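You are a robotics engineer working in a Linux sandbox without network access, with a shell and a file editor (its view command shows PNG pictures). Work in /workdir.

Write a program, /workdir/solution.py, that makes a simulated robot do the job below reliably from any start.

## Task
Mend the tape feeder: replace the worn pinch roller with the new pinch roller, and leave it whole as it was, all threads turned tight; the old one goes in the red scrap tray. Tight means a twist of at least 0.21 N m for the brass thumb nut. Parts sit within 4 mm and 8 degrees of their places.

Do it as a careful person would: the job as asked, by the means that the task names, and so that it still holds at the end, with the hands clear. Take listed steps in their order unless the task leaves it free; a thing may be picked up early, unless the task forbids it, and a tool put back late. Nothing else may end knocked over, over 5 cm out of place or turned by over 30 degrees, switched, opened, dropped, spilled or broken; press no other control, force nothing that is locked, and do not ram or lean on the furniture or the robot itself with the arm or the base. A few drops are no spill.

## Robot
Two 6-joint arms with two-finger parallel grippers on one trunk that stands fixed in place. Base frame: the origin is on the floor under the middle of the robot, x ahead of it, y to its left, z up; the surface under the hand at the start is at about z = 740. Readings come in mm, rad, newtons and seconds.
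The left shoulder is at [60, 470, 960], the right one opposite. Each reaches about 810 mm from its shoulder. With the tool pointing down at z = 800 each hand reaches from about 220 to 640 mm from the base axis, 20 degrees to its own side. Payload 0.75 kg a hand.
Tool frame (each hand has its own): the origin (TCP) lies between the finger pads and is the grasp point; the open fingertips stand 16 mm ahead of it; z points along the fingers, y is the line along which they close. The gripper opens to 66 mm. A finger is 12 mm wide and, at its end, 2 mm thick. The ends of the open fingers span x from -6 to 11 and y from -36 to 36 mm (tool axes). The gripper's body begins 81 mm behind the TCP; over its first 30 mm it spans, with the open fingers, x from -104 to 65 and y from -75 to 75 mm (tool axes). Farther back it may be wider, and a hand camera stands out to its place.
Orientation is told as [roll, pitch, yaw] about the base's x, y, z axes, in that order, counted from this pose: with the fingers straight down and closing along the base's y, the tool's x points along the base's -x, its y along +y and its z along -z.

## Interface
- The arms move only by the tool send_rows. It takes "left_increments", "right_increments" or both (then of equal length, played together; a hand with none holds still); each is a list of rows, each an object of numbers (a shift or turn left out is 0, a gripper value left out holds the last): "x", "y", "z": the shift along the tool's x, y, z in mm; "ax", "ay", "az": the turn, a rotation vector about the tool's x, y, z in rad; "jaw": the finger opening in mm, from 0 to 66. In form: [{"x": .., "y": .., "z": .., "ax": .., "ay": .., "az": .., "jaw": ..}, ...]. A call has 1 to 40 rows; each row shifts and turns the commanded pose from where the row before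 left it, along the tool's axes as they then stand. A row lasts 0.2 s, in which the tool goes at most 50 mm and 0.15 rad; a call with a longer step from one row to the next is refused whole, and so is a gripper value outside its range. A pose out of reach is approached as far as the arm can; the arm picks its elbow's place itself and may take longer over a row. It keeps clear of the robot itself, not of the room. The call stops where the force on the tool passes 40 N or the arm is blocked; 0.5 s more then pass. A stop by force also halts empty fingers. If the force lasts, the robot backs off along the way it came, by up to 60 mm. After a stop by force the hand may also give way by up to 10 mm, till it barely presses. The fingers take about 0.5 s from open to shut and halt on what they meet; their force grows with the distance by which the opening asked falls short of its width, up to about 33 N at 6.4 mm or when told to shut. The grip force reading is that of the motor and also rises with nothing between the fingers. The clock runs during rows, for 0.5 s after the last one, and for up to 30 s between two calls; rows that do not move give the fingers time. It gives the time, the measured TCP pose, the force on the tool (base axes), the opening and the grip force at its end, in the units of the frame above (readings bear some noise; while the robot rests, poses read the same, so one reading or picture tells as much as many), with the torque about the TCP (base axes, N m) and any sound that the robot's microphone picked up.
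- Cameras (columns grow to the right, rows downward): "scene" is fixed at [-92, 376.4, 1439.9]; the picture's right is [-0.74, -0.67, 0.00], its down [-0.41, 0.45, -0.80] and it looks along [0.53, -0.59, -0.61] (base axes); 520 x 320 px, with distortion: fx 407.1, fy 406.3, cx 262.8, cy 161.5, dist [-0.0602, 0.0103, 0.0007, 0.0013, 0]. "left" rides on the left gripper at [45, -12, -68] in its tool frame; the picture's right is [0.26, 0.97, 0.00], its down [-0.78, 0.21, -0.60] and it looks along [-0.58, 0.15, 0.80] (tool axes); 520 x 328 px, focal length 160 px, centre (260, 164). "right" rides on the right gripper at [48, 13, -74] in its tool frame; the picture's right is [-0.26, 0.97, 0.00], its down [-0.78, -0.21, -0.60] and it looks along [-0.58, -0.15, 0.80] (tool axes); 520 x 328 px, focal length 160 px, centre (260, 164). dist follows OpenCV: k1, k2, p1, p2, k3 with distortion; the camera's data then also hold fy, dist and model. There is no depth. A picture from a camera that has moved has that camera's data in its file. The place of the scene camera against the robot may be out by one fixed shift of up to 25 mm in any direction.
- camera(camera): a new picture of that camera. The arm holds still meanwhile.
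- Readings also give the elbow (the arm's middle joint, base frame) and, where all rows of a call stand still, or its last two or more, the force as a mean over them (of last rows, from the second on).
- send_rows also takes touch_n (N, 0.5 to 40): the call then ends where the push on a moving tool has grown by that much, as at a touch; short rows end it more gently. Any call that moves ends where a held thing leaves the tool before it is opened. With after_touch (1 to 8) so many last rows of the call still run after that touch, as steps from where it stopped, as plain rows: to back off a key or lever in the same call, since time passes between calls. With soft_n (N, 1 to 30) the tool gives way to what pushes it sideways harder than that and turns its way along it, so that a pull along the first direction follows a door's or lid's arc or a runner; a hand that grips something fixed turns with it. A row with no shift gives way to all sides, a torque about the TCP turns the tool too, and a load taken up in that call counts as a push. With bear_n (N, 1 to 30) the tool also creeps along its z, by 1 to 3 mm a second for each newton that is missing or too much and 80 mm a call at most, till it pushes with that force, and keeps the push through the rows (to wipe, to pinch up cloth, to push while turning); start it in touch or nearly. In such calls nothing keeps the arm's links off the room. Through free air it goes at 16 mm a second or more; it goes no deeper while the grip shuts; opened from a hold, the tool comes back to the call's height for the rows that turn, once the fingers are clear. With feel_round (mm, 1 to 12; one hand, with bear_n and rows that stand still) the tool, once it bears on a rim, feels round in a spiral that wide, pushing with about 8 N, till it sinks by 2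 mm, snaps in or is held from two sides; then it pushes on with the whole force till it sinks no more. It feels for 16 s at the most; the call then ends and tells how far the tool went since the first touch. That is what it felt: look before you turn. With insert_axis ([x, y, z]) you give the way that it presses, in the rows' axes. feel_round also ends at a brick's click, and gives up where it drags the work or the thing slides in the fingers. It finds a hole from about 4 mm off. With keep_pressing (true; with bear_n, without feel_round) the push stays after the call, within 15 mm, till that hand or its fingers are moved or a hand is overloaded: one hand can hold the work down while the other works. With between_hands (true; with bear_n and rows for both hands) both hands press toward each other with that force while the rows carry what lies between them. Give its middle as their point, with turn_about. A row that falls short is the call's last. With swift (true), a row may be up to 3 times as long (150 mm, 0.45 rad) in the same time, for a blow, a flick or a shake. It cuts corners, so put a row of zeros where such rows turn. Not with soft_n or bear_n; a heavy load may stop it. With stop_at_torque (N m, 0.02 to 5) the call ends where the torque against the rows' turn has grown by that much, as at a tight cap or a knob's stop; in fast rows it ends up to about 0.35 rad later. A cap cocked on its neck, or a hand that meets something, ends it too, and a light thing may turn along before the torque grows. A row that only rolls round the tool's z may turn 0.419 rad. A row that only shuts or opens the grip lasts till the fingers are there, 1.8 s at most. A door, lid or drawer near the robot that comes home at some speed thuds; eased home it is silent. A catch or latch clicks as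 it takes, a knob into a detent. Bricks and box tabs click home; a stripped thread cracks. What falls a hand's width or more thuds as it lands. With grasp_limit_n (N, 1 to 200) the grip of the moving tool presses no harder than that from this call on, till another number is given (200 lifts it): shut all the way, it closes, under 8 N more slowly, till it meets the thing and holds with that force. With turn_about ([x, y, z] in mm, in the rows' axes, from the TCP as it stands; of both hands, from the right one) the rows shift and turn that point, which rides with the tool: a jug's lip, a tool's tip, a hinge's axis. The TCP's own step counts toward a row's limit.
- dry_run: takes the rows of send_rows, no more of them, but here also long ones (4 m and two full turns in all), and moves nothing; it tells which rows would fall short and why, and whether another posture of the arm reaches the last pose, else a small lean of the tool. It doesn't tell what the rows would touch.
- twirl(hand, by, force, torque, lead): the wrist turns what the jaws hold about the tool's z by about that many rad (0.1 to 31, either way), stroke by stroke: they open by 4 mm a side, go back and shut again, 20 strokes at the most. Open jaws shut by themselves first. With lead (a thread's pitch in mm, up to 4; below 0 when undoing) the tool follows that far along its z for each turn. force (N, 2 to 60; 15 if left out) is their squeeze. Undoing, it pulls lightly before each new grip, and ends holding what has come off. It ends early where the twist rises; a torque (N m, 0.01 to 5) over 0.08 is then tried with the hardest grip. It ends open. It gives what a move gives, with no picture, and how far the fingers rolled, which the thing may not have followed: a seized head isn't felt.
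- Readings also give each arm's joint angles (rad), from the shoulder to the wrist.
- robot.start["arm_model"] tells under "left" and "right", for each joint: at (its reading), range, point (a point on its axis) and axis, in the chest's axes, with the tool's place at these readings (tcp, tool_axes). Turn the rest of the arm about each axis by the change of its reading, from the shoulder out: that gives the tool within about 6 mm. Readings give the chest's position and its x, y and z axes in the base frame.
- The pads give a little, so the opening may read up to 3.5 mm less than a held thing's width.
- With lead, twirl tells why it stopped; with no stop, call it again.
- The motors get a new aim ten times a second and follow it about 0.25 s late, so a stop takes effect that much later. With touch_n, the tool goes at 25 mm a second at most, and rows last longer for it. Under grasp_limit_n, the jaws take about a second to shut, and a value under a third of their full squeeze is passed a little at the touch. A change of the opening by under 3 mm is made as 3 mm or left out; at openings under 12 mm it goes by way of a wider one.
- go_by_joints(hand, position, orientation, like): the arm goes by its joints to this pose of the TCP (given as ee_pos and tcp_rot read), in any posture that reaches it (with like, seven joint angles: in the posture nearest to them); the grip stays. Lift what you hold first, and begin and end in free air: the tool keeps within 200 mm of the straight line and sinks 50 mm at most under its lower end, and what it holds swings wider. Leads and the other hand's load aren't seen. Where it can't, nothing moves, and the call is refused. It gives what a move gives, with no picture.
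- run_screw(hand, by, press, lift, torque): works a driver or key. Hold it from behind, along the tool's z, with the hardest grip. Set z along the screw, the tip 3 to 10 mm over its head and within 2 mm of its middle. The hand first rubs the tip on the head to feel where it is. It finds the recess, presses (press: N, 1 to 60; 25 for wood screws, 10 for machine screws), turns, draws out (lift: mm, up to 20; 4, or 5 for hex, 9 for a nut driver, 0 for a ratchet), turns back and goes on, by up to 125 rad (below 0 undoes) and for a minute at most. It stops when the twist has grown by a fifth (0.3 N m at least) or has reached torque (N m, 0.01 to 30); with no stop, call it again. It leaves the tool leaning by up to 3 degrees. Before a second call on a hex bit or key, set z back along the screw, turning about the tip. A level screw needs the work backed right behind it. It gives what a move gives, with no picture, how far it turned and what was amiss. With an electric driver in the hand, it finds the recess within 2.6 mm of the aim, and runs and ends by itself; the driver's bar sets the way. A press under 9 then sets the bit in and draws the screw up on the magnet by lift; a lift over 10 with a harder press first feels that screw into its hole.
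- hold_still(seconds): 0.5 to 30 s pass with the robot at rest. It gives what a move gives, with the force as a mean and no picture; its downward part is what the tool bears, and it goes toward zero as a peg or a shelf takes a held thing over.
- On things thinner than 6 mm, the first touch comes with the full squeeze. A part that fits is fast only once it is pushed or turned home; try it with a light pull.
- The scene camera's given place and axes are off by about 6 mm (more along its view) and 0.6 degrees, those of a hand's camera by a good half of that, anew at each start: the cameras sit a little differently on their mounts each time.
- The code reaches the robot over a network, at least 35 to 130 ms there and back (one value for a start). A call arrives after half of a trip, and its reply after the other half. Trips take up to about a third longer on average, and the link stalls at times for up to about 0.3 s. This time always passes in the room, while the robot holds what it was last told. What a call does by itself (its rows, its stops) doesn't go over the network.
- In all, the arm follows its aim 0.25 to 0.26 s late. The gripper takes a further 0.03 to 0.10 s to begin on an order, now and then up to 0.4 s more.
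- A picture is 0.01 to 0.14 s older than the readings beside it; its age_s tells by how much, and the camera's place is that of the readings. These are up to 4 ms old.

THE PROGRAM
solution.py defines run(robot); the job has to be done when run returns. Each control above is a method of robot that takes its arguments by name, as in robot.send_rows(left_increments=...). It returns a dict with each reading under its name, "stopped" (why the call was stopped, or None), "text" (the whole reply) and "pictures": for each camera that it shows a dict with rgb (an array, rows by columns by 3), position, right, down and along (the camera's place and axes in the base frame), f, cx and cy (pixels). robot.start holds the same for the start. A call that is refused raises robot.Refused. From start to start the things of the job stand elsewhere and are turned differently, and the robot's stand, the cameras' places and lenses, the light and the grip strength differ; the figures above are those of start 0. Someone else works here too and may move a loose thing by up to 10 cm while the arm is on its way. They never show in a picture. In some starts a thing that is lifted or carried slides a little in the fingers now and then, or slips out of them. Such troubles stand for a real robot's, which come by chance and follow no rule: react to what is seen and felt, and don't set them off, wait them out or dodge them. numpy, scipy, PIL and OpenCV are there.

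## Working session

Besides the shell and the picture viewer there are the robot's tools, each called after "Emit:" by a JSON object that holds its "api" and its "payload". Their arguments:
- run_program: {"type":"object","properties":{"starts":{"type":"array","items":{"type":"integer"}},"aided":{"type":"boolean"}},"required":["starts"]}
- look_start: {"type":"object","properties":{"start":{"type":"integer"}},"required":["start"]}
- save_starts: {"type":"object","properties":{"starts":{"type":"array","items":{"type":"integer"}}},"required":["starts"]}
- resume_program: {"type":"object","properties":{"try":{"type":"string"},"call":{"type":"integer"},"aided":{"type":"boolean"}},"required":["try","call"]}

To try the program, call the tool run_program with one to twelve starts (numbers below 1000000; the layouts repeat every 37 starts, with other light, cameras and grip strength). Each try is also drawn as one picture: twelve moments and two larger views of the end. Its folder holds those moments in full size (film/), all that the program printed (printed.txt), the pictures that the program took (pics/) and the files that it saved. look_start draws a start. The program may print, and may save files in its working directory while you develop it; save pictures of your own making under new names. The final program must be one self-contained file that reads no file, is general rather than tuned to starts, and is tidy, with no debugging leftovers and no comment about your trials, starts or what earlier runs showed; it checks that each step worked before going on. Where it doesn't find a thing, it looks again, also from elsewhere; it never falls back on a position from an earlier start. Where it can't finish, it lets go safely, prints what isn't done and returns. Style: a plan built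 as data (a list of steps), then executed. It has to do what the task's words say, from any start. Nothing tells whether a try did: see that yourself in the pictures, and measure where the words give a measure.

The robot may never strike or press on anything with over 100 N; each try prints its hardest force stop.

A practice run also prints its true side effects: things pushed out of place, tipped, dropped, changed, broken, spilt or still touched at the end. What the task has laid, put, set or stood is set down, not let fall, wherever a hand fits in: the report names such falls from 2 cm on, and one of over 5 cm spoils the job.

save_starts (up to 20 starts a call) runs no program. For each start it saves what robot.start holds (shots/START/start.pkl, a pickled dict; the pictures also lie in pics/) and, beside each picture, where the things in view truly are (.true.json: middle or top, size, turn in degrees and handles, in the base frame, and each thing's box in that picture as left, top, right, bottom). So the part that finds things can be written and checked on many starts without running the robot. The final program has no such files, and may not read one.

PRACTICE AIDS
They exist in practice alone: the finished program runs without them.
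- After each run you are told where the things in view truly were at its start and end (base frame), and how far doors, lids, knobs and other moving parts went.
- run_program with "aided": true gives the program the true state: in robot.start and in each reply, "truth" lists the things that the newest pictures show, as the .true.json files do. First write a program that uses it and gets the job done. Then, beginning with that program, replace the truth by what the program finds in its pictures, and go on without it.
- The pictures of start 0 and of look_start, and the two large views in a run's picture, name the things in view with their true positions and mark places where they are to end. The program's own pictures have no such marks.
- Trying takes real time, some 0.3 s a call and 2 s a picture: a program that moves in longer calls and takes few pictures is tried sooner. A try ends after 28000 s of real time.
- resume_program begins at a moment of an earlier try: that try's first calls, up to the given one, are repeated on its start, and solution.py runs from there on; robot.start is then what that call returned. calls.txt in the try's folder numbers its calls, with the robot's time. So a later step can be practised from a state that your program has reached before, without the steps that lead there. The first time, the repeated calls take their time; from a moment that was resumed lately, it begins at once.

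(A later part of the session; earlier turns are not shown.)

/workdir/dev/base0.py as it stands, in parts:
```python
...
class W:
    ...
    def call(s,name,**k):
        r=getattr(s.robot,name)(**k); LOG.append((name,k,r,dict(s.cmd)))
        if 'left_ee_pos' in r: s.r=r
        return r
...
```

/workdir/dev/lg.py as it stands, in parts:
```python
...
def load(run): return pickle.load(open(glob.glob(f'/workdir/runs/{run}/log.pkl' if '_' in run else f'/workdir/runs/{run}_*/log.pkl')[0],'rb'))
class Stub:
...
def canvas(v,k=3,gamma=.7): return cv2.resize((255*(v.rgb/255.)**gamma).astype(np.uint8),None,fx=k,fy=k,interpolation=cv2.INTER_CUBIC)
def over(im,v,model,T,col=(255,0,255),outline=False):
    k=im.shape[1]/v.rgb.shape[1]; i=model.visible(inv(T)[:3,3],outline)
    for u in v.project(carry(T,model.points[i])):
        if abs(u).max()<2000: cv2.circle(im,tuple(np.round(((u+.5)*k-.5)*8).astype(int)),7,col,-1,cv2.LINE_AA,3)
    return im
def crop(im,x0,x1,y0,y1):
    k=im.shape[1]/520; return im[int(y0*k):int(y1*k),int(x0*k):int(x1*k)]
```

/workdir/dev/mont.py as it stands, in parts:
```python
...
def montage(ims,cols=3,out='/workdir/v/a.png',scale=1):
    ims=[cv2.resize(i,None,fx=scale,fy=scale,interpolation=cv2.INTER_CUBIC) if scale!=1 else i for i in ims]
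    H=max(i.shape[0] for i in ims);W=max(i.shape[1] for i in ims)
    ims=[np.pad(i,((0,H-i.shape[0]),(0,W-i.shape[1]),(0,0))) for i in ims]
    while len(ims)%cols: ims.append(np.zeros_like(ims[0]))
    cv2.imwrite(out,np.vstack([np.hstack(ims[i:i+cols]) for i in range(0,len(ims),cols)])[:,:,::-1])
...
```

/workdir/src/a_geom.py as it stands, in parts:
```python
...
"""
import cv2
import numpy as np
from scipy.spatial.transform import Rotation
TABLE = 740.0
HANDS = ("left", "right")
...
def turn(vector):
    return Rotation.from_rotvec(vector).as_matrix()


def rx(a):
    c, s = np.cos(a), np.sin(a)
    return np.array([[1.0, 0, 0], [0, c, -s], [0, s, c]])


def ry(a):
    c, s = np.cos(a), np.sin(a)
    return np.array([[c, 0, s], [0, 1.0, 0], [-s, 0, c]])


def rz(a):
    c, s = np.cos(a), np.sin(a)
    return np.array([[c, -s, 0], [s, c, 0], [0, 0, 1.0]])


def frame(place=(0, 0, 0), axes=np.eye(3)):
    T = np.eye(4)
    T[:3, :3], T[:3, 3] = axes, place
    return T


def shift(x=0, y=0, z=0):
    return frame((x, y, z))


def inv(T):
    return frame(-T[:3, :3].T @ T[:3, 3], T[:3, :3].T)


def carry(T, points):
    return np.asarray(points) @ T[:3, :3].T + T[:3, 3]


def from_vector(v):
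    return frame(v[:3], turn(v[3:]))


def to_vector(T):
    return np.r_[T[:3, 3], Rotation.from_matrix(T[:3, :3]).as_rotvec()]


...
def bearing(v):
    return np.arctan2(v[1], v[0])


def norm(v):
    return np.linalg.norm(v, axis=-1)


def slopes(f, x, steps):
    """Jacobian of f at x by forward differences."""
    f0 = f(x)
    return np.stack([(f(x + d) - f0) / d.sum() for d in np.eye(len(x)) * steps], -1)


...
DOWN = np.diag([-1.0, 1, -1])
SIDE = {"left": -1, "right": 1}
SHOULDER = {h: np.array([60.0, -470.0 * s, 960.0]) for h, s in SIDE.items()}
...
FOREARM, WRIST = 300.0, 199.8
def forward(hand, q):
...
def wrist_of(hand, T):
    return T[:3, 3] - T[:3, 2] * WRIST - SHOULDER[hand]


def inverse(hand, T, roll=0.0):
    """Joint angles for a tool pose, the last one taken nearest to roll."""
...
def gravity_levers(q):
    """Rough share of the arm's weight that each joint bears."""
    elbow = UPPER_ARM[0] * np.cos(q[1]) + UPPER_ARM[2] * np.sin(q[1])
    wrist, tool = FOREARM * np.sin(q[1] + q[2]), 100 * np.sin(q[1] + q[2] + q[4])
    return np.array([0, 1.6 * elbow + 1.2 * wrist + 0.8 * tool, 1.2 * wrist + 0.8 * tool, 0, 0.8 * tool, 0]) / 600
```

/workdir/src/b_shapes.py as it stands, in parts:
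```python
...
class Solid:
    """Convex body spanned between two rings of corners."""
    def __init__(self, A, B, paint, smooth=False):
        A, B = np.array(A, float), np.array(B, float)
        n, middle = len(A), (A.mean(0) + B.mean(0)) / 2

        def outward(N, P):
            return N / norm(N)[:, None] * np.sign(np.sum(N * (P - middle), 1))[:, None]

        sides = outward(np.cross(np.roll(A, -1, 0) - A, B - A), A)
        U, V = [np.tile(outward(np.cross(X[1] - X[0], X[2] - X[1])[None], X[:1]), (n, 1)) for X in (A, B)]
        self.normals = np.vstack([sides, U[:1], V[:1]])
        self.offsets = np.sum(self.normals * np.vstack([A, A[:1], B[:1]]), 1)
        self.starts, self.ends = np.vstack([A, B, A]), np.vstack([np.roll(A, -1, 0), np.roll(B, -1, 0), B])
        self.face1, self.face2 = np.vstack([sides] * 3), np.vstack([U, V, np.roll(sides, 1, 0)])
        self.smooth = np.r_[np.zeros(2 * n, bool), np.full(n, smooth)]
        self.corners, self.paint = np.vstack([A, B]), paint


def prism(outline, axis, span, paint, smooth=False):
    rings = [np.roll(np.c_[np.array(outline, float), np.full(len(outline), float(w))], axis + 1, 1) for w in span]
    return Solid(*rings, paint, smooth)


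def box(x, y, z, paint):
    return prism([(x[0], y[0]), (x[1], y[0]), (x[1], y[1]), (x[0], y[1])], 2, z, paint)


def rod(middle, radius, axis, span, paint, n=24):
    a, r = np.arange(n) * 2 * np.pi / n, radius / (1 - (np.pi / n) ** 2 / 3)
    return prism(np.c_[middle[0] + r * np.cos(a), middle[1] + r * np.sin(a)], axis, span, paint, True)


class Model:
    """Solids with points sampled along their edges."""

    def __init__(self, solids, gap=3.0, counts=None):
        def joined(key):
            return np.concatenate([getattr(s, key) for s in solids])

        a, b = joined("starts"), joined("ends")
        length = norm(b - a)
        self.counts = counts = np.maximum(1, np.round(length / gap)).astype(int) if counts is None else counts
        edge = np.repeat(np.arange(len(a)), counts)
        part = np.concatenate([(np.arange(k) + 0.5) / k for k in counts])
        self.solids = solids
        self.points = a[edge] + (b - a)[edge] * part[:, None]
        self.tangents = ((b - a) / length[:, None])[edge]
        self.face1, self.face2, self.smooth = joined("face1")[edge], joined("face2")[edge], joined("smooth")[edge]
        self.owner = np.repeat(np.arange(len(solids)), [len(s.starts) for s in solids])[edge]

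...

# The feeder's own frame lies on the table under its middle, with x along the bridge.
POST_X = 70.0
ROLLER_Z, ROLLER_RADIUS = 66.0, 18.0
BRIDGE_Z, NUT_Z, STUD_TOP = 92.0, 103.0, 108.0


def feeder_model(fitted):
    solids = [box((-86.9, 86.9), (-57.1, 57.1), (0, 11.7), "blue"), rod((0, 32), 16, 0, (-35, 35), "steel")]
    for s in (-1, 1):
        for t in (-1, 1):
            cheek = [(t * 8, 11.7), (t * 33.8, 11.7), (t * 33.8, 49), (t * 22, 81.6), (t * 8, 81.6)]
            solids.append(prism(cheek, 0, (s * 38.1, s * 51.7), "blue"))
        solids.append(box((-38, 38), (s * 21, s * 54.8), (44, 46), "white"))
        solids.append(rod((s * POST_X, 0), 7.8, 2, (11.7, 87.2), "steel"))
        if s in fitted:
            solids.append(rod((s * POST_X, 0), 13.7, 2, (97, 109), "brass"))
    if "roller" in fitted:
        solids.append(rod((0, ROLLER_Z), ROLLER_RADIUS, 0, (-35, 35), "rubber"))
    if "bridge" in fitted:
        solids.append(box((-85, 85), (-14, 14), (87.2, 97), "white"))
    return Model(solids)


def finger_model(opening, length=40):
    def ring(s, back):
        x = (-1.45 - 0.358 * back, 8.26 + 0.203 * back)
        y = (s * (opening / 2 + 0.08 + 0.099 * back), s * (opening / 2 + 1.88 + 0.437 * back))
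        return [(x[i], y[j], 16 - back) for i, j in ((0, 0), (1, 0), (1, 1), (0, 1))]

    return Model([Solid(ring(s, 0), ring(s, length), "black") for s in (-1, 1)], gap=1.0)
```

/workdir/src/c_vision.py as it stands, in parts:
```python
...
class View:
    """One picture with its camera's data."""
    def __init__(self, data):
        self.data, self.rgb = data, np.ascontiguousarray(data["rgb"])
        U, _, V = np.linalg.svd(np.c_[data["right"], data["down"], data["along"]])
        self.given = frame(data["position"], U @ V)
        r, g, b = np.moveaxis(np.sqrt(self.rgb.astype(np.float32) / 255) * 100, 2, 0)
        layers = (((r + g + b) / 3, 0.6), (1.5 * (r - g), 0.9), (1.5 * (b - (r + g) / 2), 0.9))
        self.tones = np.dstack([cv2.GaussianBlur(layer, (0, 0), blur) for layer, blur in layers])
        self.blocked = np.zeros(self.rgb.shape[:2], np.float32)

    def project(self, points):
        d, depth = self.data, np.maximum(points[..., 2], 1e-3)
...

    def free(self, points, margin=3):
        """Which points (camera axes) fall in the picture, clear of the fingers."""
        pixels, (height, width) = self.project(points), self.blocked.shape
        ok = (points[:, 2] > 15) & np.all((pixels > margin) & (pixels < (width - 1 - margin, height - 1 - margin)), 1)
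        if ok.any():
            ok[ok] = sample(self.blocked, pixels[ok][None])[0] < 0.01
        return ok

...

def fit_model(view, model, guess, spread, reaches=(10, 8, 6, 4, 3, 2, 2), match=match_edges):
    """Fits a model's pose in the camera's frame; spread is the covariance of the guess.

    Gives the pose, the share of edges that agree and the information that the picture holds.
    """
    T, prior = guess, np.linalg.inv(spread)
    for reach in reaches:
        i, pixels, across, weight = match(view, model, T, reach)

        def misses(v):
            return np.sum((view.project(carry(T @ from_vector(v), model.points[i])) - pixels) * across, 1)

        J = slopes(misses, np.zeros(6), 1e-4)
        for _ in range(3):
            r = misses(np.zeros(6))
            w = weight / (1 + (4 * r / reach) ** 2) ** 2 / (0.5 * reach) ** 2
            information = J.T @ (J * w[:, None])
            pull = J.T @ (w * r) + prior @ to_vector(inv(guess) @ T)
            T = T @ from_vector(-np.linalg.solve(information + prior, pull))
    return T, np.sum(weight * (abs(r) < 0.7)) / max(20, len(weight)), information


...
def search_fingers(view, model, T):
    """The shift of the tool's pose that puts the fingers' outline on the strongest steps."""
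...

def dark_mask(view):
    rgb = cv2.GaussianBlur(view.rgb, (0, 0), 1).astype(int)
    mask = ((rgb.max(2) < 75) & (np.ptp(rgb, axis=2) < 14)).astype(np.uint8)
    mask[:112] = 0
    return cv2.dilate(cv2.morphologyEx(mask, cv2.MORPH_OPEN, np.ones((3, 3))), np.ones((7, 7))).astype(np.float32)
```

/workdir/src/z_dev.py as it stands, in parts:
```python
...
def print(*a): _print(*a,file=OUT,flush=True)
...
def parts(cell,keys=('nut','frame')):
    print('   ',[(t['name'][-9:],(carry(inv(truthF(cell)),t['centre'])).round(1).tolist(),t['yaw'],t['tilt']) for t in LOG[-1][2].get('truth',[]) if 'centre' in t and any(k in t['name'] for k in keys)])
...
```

View /workdir/v/a.png

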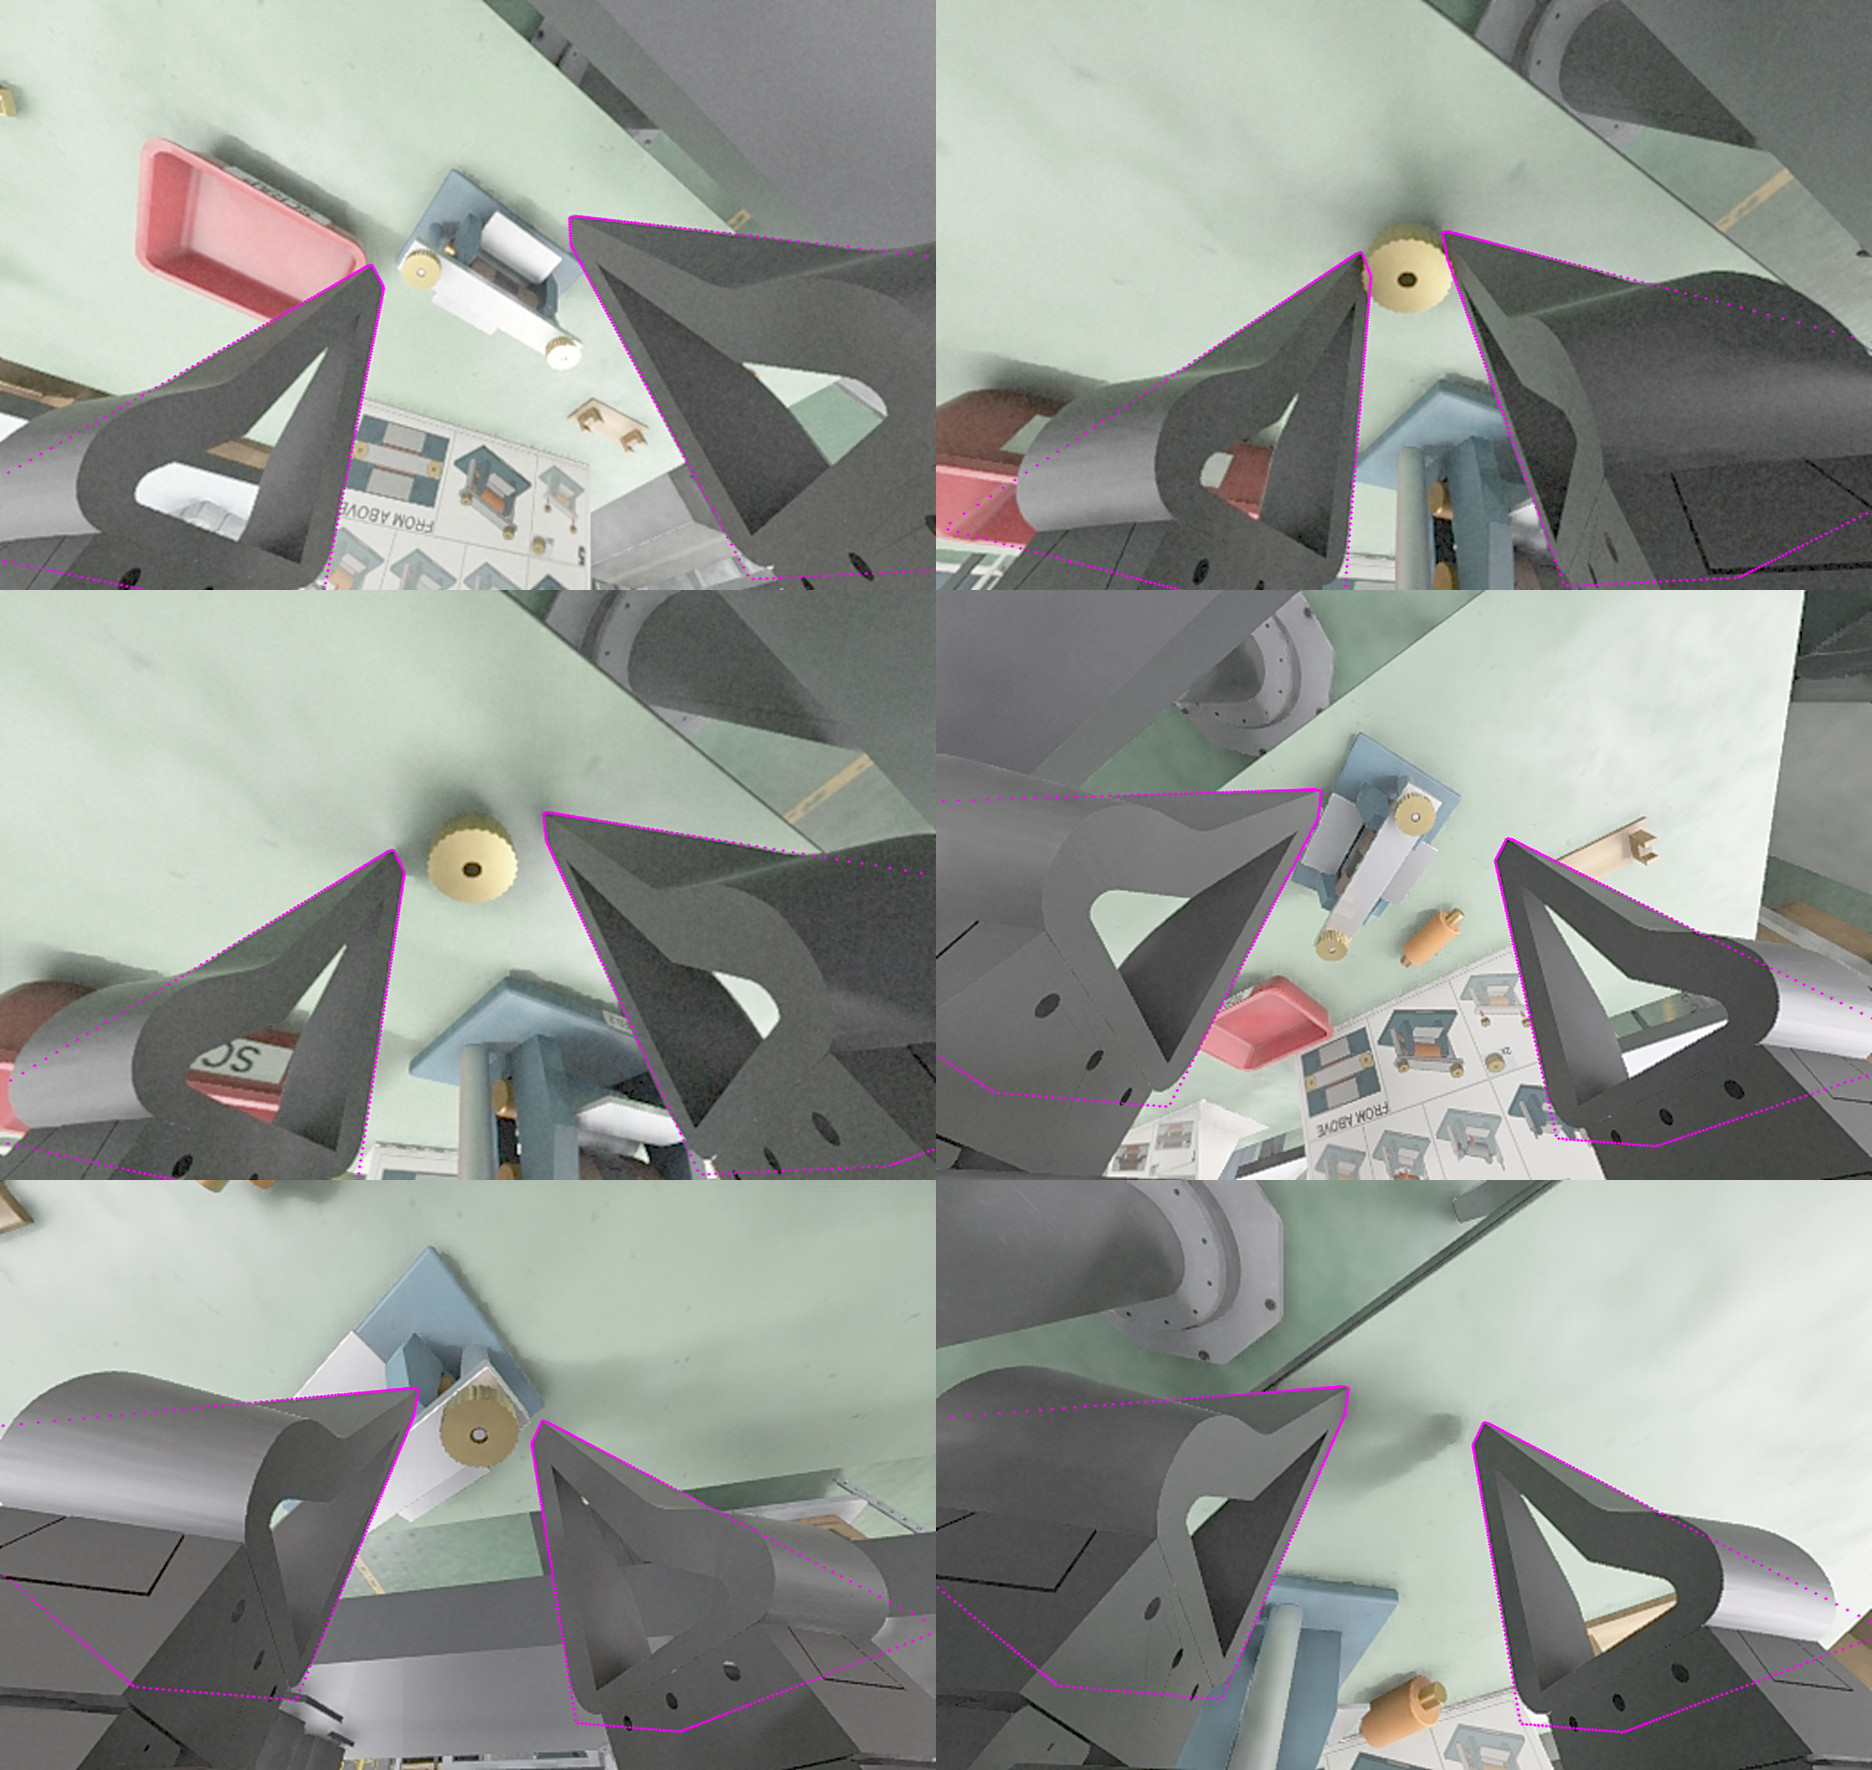

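```bash
cd /workdir/src && cp -r /workdir/src /workdir/dev/src_old && python3 - <<'E'
s=open('b_shapes.py').read()
s=s[:s.index("# The feeder's own frame")]
s=s.replace('''        self.corners, self.paint = np.vstack([A, B]), paint
''','''        self.corners, self.paint = np.vstack([A, B]), paint

    def moved(self, T):
        return Solid(*np.split(carry(T, self.corners), 2), self.paint, self.smooth[-1])

    def distance(self, points):
        """How far the points lie outside the nearest face; below zero inside."""
        return (points @ self.normals.T - self.offsets).max(-1)
''')
s=s.replace("def __init__(self, solids, gap=3.0, counts=None):","def __init__(self, solids, gap=3.0):")
s=s.replace("        self.counts = counts = np.maximum(1, np.round(length / gap)).astype(int) if counts is None else counts\n","        counts = np.maximum(1, np.round(length / gap)).astype(int)\n")
s+='''# The feeder's own frame lies on the table under its middle, with x along the bridge.
POST_X, STUD_TOP, CHEEK_TOP = 70.0, 108.0, 81.4


def frame_solids():
    solids = [box((-87.2, 87.2), (-56.8, 56.8), (0, 11.5), "blue"), rod((0, 32), 16, 0, (-35, 35), "steel")]
    for s in (-1, 1):
        for t in (-1, 1):
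            cheek = [(8.5, 11.5), (33.8, 11.5), (33.8, 49.4), (22, CHEEK_TOP), (9.8, CHEEK_TOP), (8.5, 76)]
            solids.append(prism(np.multiply(cheek, (t, 1)), 0, (s * 38.1, s * 51.8), "blue"))
        solids.append(box((-38.1, 38.1), (s * 21, s * 54.9), (44, 45.9), "white"))
        solids.append(rod((s * POST_X, 0), 7.8, 2, (11.5, 87.1), "steel"))
        solids.append(rod((s * POST_X, 0), 2.9, 2, (87.1, STUD_TOP - 0.7), "steel", 12))
    return solids


def nut_solids():
    return [rod((0, 0), 13.7, 2, (-6, 6), "brass"), rod((0, 0), 3.2, 2, (-6.05, 6.05), "hole", 16)]


def bridge_solids():
    solids = [box((-84.9, 84.9), (-14, 14), (-5, 5), "white")]
    for s in (-1, 1):
        solids.append(rod((s * POST_X, 0), 3.4, 2, (-5.05, 5.05), "hole", 16))
        solids.append(box((s * 39, s * 51), (-7, 7), (-17, -5), "steel"))
    return solids


def roller_solids(paint):
    return [rod((0, 0), 17.9, 0, (-35.2, 35.2), paint), rod((0, 0), 7.4, 0, (-55, 55), "brass")]


def tray_solids():
    solids = [box((-74, 74), (-49, 49), (0, 4), "red")]
    for s in (-1, 1):
        solids.append(prism([(s * 49, 0), (s * 52, 0), (s * 65, 40), (s * 58, 40)], 0, (-85, 85), "red"))
        solids.append(prism([(0, s * 74), (0, s * 77), (40, s * 90), (40, s * 83)], 1, (-60, 60), "red"))
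    return solids


def finger_ring(opening, side, back, extra=0.0):
    """The four corners of a finger's cross-section, so far back from its end."""
    x = (-1.45 - 0.358 * back, 8.26 + 0.203 * back)
    y = (opening / 2 + 0.08 + 0.099 * back, opening / 2 + 1.88 + 0.437 * back + extra)
    return [(x[i], side * y[j], 16 - back) for i, j in ((0, 0), (1, 0), (1, 1), (0, 1))]


def finger_solids(opening, near=(0, 0.0), far=(40, 0.0)):
    return [Solid(finger_ring(opening, s, *near), finger_ring(opening, s, *far), "black") for s in (-1, 1)]


def knuckle_solids(opening):
    return finger_solids(opening, (40, 0), (55, 7)) + finger_solids(opening, (55, 7), (82, 4))


def gripper_points(opening):
    """Points on the outside of the fingers, and points on the gripper's body and camera."""
    fingers = [finger_ring(opening, s, back, 7 * (back > 45)) for s in (-1, 1) for back in (0, 8, 16, 26, 38, 55, 75)]
    x, y = np.mgrid[-104:65:11j, -75:75:9j].reshape(2, -1)
    return np.concatenate(fingers), np.vstack([np.c_[x, y, np.full(len(x), -81)], [(62, 0, -60)]])


ROBOT_FRONT = [box((-200, 165), (-700, 700), (600, 890), "black"), box((-200, 130), (-700, 700), (890, 980), "black")]


'''
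open('b_shapes.py','w').write(s)

s=open('c_vision.py').read()
s=s[:s.index("def dark_mask")]
s=s.replace('''    def free(self, points, margin=3):''','''    def silhouette(self, solids, T, margin=0):
        """The pixels that these solids cover, when T carries them into the camera's axes."""
        mask = np.zeros(self.blocked.shape, np.uint8)
        for solid in solids:
            points = carry(T, solid.corners)
            if points[:, 2].max() > 10:
                pixels = self.project(np.c_[points[:, :2], np.maximum(points[:, 2], 3)])
                cv2.fillConvexPoly(mask, cv2.convexHull(np.round(pixels * 4).astype(np.int32)), 1, shift=2)
        return cv2.dilate(mask, np.ones((2 * margin + 1,) * 2))

    def without(self, solids, T):
        """The same picture with these solids blocked out."""
        view = copy.copy(self)
        view.blocked = np.maximum(self.blocked, self.silhouette(solids, T, 2))
        return view

    def free(self, points, margin=3):''')
open('c_vision.py','w').write(s)
s=open('a_geom.py').read()
s=s.replace("import cv2\n","import copy\n\nimport cv2\n")
open('a_geom.py','w').write(s)
E
cat > d_robot.py <<'E'
# ------------------------------------------------------------------- robot

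class Trouble(Exception):
    """A step did not do what it should."""


class Calibration:
    """Joint offsets, sag and camera mounts of both arms, and the feeder's place, as one Kalman filter."""

    BLOCK = {"left": 0, "right": 15}
    ARM_SPREAD = [0.02, 0.025, 0.02, 0.04, 0.03, 0.04, 0.007, 0.007, 0.007, 3, 3, 5, 0.004, 0.004, 0.004]
    FEEDER = slice(30, 33)

    def __init__(self, mounts):
        self.mounts, self.x = mounts, np.zeros(33)
        self.P = np.diag(np.r_[self.ARM_SPREAD, self.ARM_SPREAD, 1, 1, 1] ** 2.0)
        for hand in HANDS:
            q = np.array([0.8, 0.5, 1.4, 0, 1.2, 0])
            self.update(lambda x: self.tool(hand, q, x)[:3, 3] - forward(hand, q)[:3, 3], np.eye(3) / 7 ** 2)

    def arm(self, hand, x=None):
        return (self.x if x is None else x)[self.BLOCK[hand]:self.BLOCK[hand] + 15]

    def offsets(self, hand, q, x=None):
        y = self.arm(hand, x)
        return y[:6] + np.array([0, y[6], y[7], 0, y[8], 0]) * gravity_levers(q)

    def tool(self, hand, q, x=None):
        return forward(hand, q + self.offsets(hand, q, x))

    def mount(self, hand, x=None):
        y, given = self.arm(hand, x), self.mounts[hand]
        return frame(given[:3, 3] + y[9:12], turn(y[12:]) @ given[:3, :3])

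    def camera(self, hand, q, x=None):
        return self.tool(hand, q, x) @ self.mount(hand, x)

    def feeder(self, x=None):
        px, py, yaw = (self.x if x is None else x)[self.FEEDER]
        return frame((px, py, TABLE), rz(yaw))

    def put_feeder(self, place, yaw, spread):
        self.x[self.FEEDER] = *place[:2], yaw
        self.P[self.FEEDER], self.P[:, self.FEEDER] = 0, 0
        self.loosen_feeder(*spread)

    def loosen_feeder(self, mm, rad):
        self.P[self.FEEDER, self.FEEDER] += np.diag([mm, mm, rad]) ** 2

    def predict(self, pose_of):
        """A pose that depends on the state, with its covariance."""
        T = pose_of(self.x)
        J = slopes(lambda x: to_vector(inv(T) @ pose_of(x)), self.x, 1e-5)
        return T, J @ self.P @ J.T

    def update(self, misses, information):
        x, prior = self.x, np.linalg.inv(self.P)
        for _ in range(2):
            J = slopes(misses, x, 1e-5)
            P = np.linalg.inv(prior + J.T @ information @ J)
            x = x - P @ (J.T @ information @ misses(x) + prior @ (x - self.x))
        self.x, self.P = x, (P + P.T) / 2

    def observe(self, pose_of, seen, information, floor):
        noise = np.linalg.inv(information + 1e-6 * np.eye(6)) + np.diag(floor) ** 2
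        self.update(lambda x: to_vector(inv(seen) @ pose_of(x)), np.linalg.inv(noise))


class Hand:
    """Moves one arm to true poses, making up for the play that friction leaves in its joints."""

    PLAY = np.array([[-3, -30, -10, -5, -7, -5], [3, 15, 12, 5, 6, 5]]) / 1000
    LEVER = np.array([500, 500, 350, 200, 200, 70])

    def __init__(self, cell, name):
        self.cell, self.name, self.held = cell, name, None
        self.aim, self.play = self.joints(), self.PLAY.copy()

    def reading(self, key):
        return self.cell.state[f"{self.name}_{key}"]

    def read_pose(self):
        return frame(self.reading("ee_pos"), Rotation.from_euler("xyz", self.reading("tcp_rot")).as_matrix() @ DOWN)

    def joints(self):
        return inverse(self.name, self.read_pose(), self.reading("joint angles")[6])

    def pose(self):
        return self.cell.calibration.tool(self.name, self.joints())

    def joints_for(self, T):
        q = inverse(self.name, T)
        return q - self.cell.calibration.offsets(self.name, q)

    def miss(self, T):
        now = self.pose()
        return np.r_[now[:3, 3] - T[:3, 3], Rotation.from_matrix(now[:3, :3] @ T[:3, :3].T).as_rotvec()]

    def rows_to(self, aim, step=35, angle=0.14):
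        """Rows that take the arm's aim to these joint angles; the wrist keeps its course about the shoulder."""
        def spread(q):
            w = wrist_of(self.name, forward(self.name, q))
            return np.array([q[0], norm(w[:2]), w[2], q[3], q[1] + q[2] + q[4], q[5]])

        def pose(c):
            wrist = SHOULDER[self.name] + rz(SIDE[self.name] * c[0]) @ (c[1], 0, c[2])
            q = inverse(self.name, frame(wrist + (0, 0, WRIST)))
            return forward(self.name, [*q[:3], c[3], c[4] - q[1] - q[2], c[5]])

        a, b, n = spread(self.aim), spread(aim), 1
        while True:
            poses = [pose(a + (b - a) * k / n) for k in range(n + 1)]
            moves = np.array([to_vector(inv(A) @ B) for A, B in zip(poses, poses[1:])])
            excess = max(norm(moves[:, :3]).max() / step, norm(moves[:, 3:]).max() / angle)
            if excess <= 1:
                self.aim = aim
                return [dict(zip(("x", "y", "z", "ax", "ay", "az"), map(float, v))) for v in moves]
            n = max(n + 1, int(n * excess))

    def send(self, rows, **options):
        """Plays the rows. Tells whether they ended at the touch or twist that the options ask for."""
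        for k in range(0, len(rows), 40):
            reply = self.cell.call("send_rows", **{f"{self.name}_increments": rows[k:k + 40]}, **options)
            if "as far as the arm can" in reply["text"]:
                self.cell.call("go_by_joints", hand=self.name, position=self.reading("ee_pos"),
                               orientation=self.reading("tcp_rot"), like=self.reading("joint angles"))
                self.aim = self.joints()
                raise Trouble(f"the {self.name} arm could not get there")
            if reply["stopped"]:
                self.aim = self.joints()
                if not options or "left the tool" in reply["stopped"] or "its limit" in reply["stopped"]:
                    raise Trouble(reply["stopped"])
                return True
        return False

    def move(self, *poses, step=35, angle=0.14, jaw=None, **options):
        """Leads the tool through these poses, taking up each joint's play before it has to turn."""
        rows, last = [], self.joints()
        for T in poses:
            goal = self.joints_for(T)
            way = np.sign(goal - last) * (abs(goal - last) * self.LEVER > 0.2)
            play = np.where(way > 0, self.play[1], self.play[0])
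            slack = way * np.maximum(way * (last + 0.8 * play - self.aim), 0)
            if max(abs(slack) * self.LEVER) > 1:
                rows += self.rows_to(self.aim + slack)
            rows += self.rows_to(np.where(way == 0, self.aim, goal + play), step, angle)
            last = np.where(way == 0, last, goal)
        if jaw is not None:
            rows[0]["jaw"] = float(jaw)
        return self.send(rows, **options)

    def nudge(self, T, step=15):
        """A short move through free air, from which the play is learnt."""
        goal, before = self.joints_for(T), self.joints()
        self.move(T, step=step, angle=0.07)
        left = goal - self.joints()
        for j in np.flatnonzero((abs(goal - before) * self.LEVER > 0.2) & (abs(goal - before) < 0.08)):
            self.play[int(goal[j] > before[j]), j] += np.clip(left[j], -0.008, 0.008) * 0.7
        self.play = np.clip(self.play, self.PLAY - 0.02, self.PLAY + 0.02)

    def settle(self, T, flat=0.8, height=1.2, tilt=0.015, tries=8):
        for _ in range(tries):
            miss = self.miss(T)
            if norm(miss[:2]) < flat and abs(miss[2]) < height and norm(miss[3:]) < tilt:
                return
            self.nudge(T)
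        if norm(self.miss(T)[:3]) > 5:
            raise Trouble(f"the {self.name} hand is held up")

    def roll(self, angle, step=0.41, **options):
        count = int(np.ceil(abs(angle) / step))
        self.aim = self.aim + np.r_[np.zeros(5), angle * SIDE[self.name]]
        return self.send([{"az": float(angle / count)}] * count, **options)

    def jaw(self, opening):
        self.send([{"jaw": float(opening)}])

    def look(self):
        view = View(self.cell.call("camera", camera=self.name)["pictures"][self.name])
        read = view.given @ inv(self.cell.calibration.mounts[self.name])
        view.hand, view.joints = self.name, inverse(self.name, read, self.reading("joint angles")[6])
        view.opening = self.reading("opening")
        fingers = finger_solids(view.opening) + knuckle_solids(view.opening)
        return view.without(fingers, inv(self.cell.calibration.mount(self.name)))


E
cat > ../dev/t10.py <<'E'
from lg import *
ims=[]
for run,k in (('009_start11',0),('009_start11',10),('009_start6',6),('009_start6',12)):
    L=load(run); idx=[i for i,e in enumerate(L) if e[0]=='camera'][k]; n=L[idx][1]['camera']; v=View(L[idx][2]['pictures'][n]); st=[e[2] for e in L[:idx] if 'left_ee_pos' in e[2]][-1]
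    op=st[n+'_opening']; m=Model(finger_solids(op),1.); s0=L[0][2]
    g=inv(View(s0['pictures'][n]).given)@frame(s0[n+'_ee_pos'],Rotation.from_euler('xyz',s0[n+'_tcp_rot']).as_matrix()@DOWN); T=search_fingers(v,m,g)
    T,sh,_=fit_model(v,m,T,np.diag([3,3,3,.004,.004,.004])**2,(3,2,2,2),match_fingers)
    w=v.without(finger_solids(op)+knuckle_solids(op),T); im=canvas(v,1,.5); im[w.blocked>0]=im[w.blocked>0]//2+np.uint8([90,0,90]); ims.append(im)
montage(ims,cols=2,scale=1.5)
E
cd ../dev && python3 t10.py
```

```text
(no output)
```

View /workdir/v/a.png

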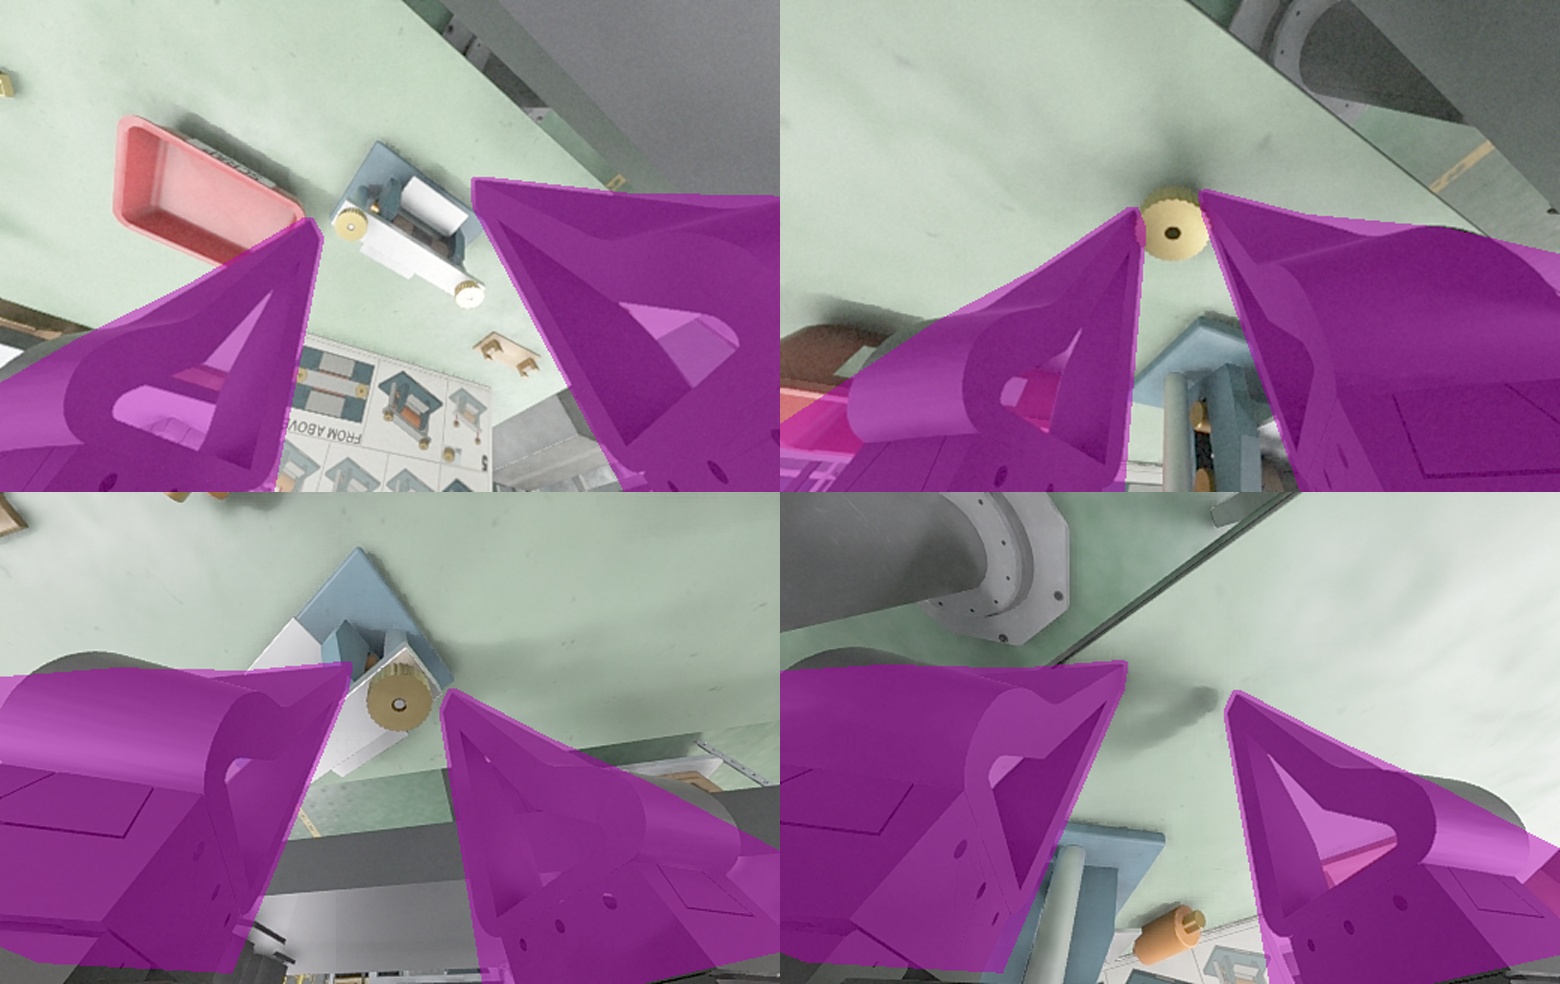

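```bash
cd /workdir/src && sed -i 's/finger_solids(opening, (40, 0), (55, 7)) + finger_solids(opening, (55, 7), (82, 4))/finger_solids(opening, (38, 0), (52, 10)) + finger_solids(opening, (52, 10), (85, 4))/' b_shapes.py && python3 - <<'E'
s=open('d_robot.py').read()
s=s.replace('''        self.aim, self.play = self.joints(), self.PLAY.copy()
''','''        self.aim, self.play = self.joints(), self.PLAY.copy()
        ranges = np.delete(cell.robot.start["arm_model"][name]["range"], 2, 0)
        self.low, self.high = ranges[:, 0] + self.SPARE, ranges[:, 1] - self.SPARE
''')
s=s.replace('''    LEVER = np.array([500, 500, 350, 200, 200, 70])
''','''    LEVER = np.array([500, 500, 350, 200, 200, 70])
    SPARE = np.array([0.1, 0.035, 0.1, 0.1, 0.06, 0.15])
''')
s=s.replace('''    def miss(self, T):''','''    def reaches(self, T, limit=REACH):
        if norm(wrist_of(self.name, T)) > limit:
            return False
        q = self.joints_for(T)
        return bool(np.all((q > self.low) & (q < self.high)))

    def within_reach(self, T):
        """The pose T, leaning about the tool's point as far as it takes to reach it."""
        facing = rz(bearing(T[:3, 3] - SHOULDER[self.name]))
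        for lean in np.arange(0, 0.9, 0.02):
            leaning = frame(T[:3, 3], facing @ ry(-lean) @ facing.T @ T[:3, :3])
            if self.reaches(leaning):
                return leaning
        raise Trouble(f"the {self.name} arm does not reach that far")

    def tool_at(self, place, yaw=0.0, lean=0.0):
        """A downward tool pose whose yaw and outward lean are counted from the arm's own direction."""
        return frame(place, rz(bearing(place - SHOULDER[self.name])) @ ry(-lean) @ rz(yaw) @ DOWN)

    def miss(self, T):''')
s=s.replace('''    def nudge(self''','''    def travel(self, T, jaw=None):
        """Goes up, across above everything on the table, and down to the pose T."""
        now, poses = self.pose(), []
        if now[2, 3] < CLEAR - 10:
            poses += [self.within_reach(raised(now, dz)) for dz in np.linspace(0, CLEAR - now[2, 3], 3)[1:]]
        poses += [self.within_reach(raised(T, dz)) for dz in np.unique(np.linspace(0, max(0, CLEAR - T[2, 3]), 3))[::-1]]
        self.move(*poses, jaw=jaw)

    def nudge(self''')
s=s.replace('''    def roll(self''','''    def creep(self, T, step=2.0):
        """Goes straight up or down to T in short steps. Tells whether it got there unresisted."""
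        gap = self.miss(T)[2]
        for dz in np.linspace(gap, 0, int(abs(gap) / step) + 2)[1:]:
            self.move(raised(T, dz), step=3)
            lag, force = self.miss(raised(T, dz))[2], self.reading("wrist_force")[2]
            if np.sign(gap) * (lag / 3.5 + force / 20) > 1.1:
                return False
        return True

    def roll(self''')
s=s.replace('''class Trouble(''','''REACH = 597.0
CLEAR = TABLE + 160


class Trouble(''')
open('d_robot.py','w').write(s)
s=open('a_geom.py').read()
s=s.replace('''def inv(T):''','''def raised(T, dz):
    return shift(z=dz) @ T


def spun(T, angle, middle):
    """The pose T turned about the upright through middle."""
    return frame(middle, rz(angle)) @ shift(*-np.asarray(middle)) @ T


def inv(T):''')
open('a_geom.py','w').write(s)
E
cat > e_cell.py <<'E'
# ------------------------------------------------------------------ things

class Part:
    """A part that the hands move, with what is known of its whereabouts.

    seat: its pose on the feeder; foot: the height of its middle when it lies on the table;
    entry: how far above its seat it meets the feeder; turns: turns that leave its shape the same.
    """

    def __init__(self, name, solids, seat, foot, width, depth, entry, turns):
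        self.name, self.solids, self.model = name, solids, Model(solids, 1.5)
        self.seat, self.foot, self.width, self.depth, self.entry = seat, foot, width, depth, entry
        self.turns = [frame(axes=axes) for axes in turns]
        self.opening = width + 18
        self.fitted = seat
        self.pose = self.grip = None

    def grasp(self, pitch):
        """The tool's pose in the part's frame, leaning about the line along which the fingers close."""
        return frame(axes=ry(pitch) @ DOWN) @ shift(-3, 0, -self.depth - 5 * abs(pitch) * (self.depth > 10))


def make_nut(side):
    return Part("thumb nut", nut_solids(), shift(side * POST_X, 0, 103), 6.0, 27.0, 12.3, 11.0,
                [rz(k * np.pi / 8) for k in range(16)])


def make_bridge():
    return Part("pressure bridge", bridge_solids(), shift(z=92), 17.0, 27.5, 8.0, 21.0, [rz(0), rz(np.pi)])


def make_roller(name, paint):
    return Part(name, roller_solids(paint), shift(z=66), 17.9, 35.5, 8.0, 23.0,
                [rz(end) @ rx(spin) for end in (0, np.pi) for spin in np.arange(-4, 5) * 0.12])


class Cell:
    """The robot, and what is known of the things on the table."""

    def __init__(self, robot):
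        self.robot, self.state = robot, robot.start
        self.hands = {name: Hand(self, name) for name in HANDS}
        self.calibration = Calibration({name: inv(hand.read_pose()) @ View(robot.start["pictures"][name]).given
                                        for name, hand in self.hands.items()})
        self.parts = {"first nut": make_nut(-1), "second nut": make_nut(1), "bridge": make_bridge(),
                      "worn roller": make_roller("worn pinch roller", "brown"),
                      "new roller": make_roller("new pinch roller", "orange")}
        self.parts["new roller"].fitted = None
        self.frame, self.tray_model, self.tray = frame_solids(), Model(tray_solids()), None
        self.calibrated = set()
        self.random = np.random.default_rng(0)

    def call(self, control, **arguments):
        reply = getattr(self.robot, control)(**arguments)
        if "left_ee_pos" in reply:
            self.state = reply
        return reply

    def pose_of(self, part):
        return part.pose if part.fitted is None else self.calibration.feeder() @ part.fitted

    def feeder_solids(self, but=None):
        return self.frame + [solid.moved(part.fitted) for part in self.parts.values()
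                             if part.fitted is not None and part is not but for solid in part.solids]

    def obstacles(self, but=None):
        """Groups of solids with their poses."""
        groups = [(self.feeder_solids(but), self.calibration.feeder()), (ROBOT_FRONT, np.eye(4))]
        groups += [(p.solids, p.pose) for p in self.parts.values() if p.pose is not None and p is not but]
        return groups + ([] if self.tray is None else [(self.tray_model.solids, self.tray)])

    def camera_of(self, view):
        return self.calibration.camera(view.hand, view.joints) if view.hand else view.given

    def past_load(self, view):
        """The picture with the part that its hand holds blocked out."""
        part = self.hands[view.hand].held
        return view.without(part.solids, inv(self.calibration.mount(view.hand)) @ part.grip) if part else view

    def best_fit(self, view, model, guess, spread, tries, enough, reaches):
        best = None
        for k in range(tries):
            start = guess @ from_vector(self.random.multivariate_normal(np.zeros(6), spread) * (k > 0))
            found = fit_model(view, model, guess, 4 * spread, reaches, start=start)
            best = found if best is None or found[1] > best[1] else best
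            if best[1] > enough:
                break
        return best

    def learn_mount(self, view):
        def tool_seen(x):
            return inv(self.calibration.mount(view.hand, x))

        model = Model(finger_solids(view.opening), 1.0)
        guess = search_fingers(view, model, inv(self.calibration.mounts[view.hand]))
        spread = np.diag([3, 3, 3, 0.004, 0.004, 0.004]) ** 2
        T, share, information = fit_model(view, model, guess, spread, (3, 2, 2, 2), match_fingers)
        if share > 0.6:
            self.calibration.observe(tool_seen, T, information, [0.2, 0.2, 0.4, 0.002, 0.002, 0.002])
        return share > 0.6

    def learn_feeder(self, view, tries=12, needed=0.45):
        def feeder_seen(x):
            return inv(self.calibration.camera(view.hand, view.joints, x)) @ self.calibration.feeder(x)

        guess, spread = self.calibration.predict(feeder_seen)
        spread += np.diag([0.7, 0.7, 0.7, 0.005, 0.005, 0.005]) ** 2
        reaches = (10, 8, 6, 4, 3, 2, 2) if spread[:3, :3].trace() > 16 else (5, 4, 3, 2, 2)
        model = Model(self.feeder_solids())
        T, share, information = self.best_fit(self.past_load(view), model, guess, spread, tries, 0.62, reaches)
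        if share > needed:
            self.calibration.observe(feeder_seen, T, information, [0.2, 0.2, 0.3, 0.003, 0.003, 0.002])
        return share > needed

    def learn_part(self, view, part, guess, spread, tries=8):
        """The part's pose in the base frame as the picture shows it, or None."""
        camera = self.camera_of(view)
        T, share, _ = self.best_fit(view, part.model, inv(camera) @ guess, np.diag(spread) ** 2.0, tries, 0.7,
                                    (8, 6, 4, 3, 2, 2))
        return camera @ T if share > 0.35 else None

    def learn_grip(self, view):
        hand = self.hands[view.hand]
        tool = self.calibration.tool(view.hand, view.joints)
        seen = self.learn_part(view, hand.held, tool @ hand.held.grip, [1.5, 1.5, 1.5, 0.02, 0.04, 0.02])
        if seen is not None:
            hand.held.grip = inv(tool) @ seen
        return seen is not None


E
python3 - <<'E'
s=open('c_vision.py').read()
s=s.replace("def fit_model(view, model, guess, spread, reaches=(10, 8, 6, 4, 3, 2, 2), match=match_edges):","def fit_model(view, model, guess, spread, reaches, match=match_edges, start=None):")
s=s.replace("    T, prior = guess, np.linalg.inv(spread)\n","    T, prior = guess if start is None else start, np.linalg.inv(spread)\n")
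s=s.replace("        self.blocked = np.zeros(self.rgb.shape[:2], np.float32)\n","        self.blocked = np.zeros(self.rgb.shape[:2], np.float32)\n        self.hand = None\n")
open('c_vision.py','w').write(s)
E
cat > ../dev/t11.py <<'E'
from lg import *
# test part fits on old pictures
class Old:
    pass
def shot_old(L,k):
    idx=[i for i,e in enumerate(L) if e[0]=='camera'][k]; cell=Cell(Stub(L))
    cell.state=[e[2] for e in L[:idx] if 'left_ee_pos' in e[2]][-1]
    st=L[idx+1][3]; cell.calibration.x=st['x'].copy(); cell.calibration.P=st['P'].copy()
    cell.robot.camera=lambda camera:L[idx][2]; v=cell.hands[L[idx][1]['camera']].look(); v.truth=L[idx][2]['truth']; return cell,v
L=load('009_start11'); ims=[]
def tp(t,dz=0): return frame(np.add(t['centre'],(0,0,dz)),rz(np.radians(t['yaw'])))
for k,key,name,dz in ((8,'first nut','nut',0),(9,'first nut','nut',0),(10,'first nut','nut',0),(12,'first nut','nut',0),(13,'first nut','nut',0),(14,'first nut','nut',0),(31,'bridge','bridge',6),(33,'bridge','bridge',6),(34,'bridge','bridge',6),(38,'bridge','bridge',6),(40,'bridge','bridge',6),(45,'worn roller','worn',0)):
    cell,v=shot_old(L,k); p=cell.parts[key]; C=cell.camera_of(v); tool=cell.calibration.tool(v.hand,v.joints)
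    t=min([t for t in v.truth if name in t['name'] and 'centre' in t],key=lambda t:norm(t['centre']-tool[:3,3])); G=tp(t,dz)
    T,sh,_=cell.best_fit(v,p.model,inv(C)@G,np.diag([2,2,2,.02,.04,.02])**2,8,.8,(8,6,4,3,2,2)); d=to_vector(inv(G)@C@T)
    print(k,name,round(sh,2),d[:3],np.degrees(d[3:]),'in tool',(inv(tool)@C@T)[:3,3],t['tilt'])
    im=canvas(v,3); over(im,v,p.model,T); u=v.project(T[:3,3]); x=int(np.clip(u[0],85,435)); y=int(np.clip(u[1],70,258)); ims.append(crop(im,x-85,x+85,y-70,y+70))
montage(ims,cols=4)
E
cd ../dev && python3 t11.py
```

```text
Traceback (most recent call last):
  File "/workdir/dev/t11.py", line 13, in <module>
    cell,v=shot_old(L,k); p=cell.parts[key]; C=cell.camera_of(v); tool=cell.calibration.tool(v.hand,v.joints)
           ~~~~~~~~^^^^^
  File "/workdir/dev/t11.py", line 8, in shot_old
    st=L[idx+1][3]; cell.calibration.x=st['x'].copy(); cell.calibration.P=st['P'].copy()
                                                                          ~~^^^^^
KeyError: 'P'
```

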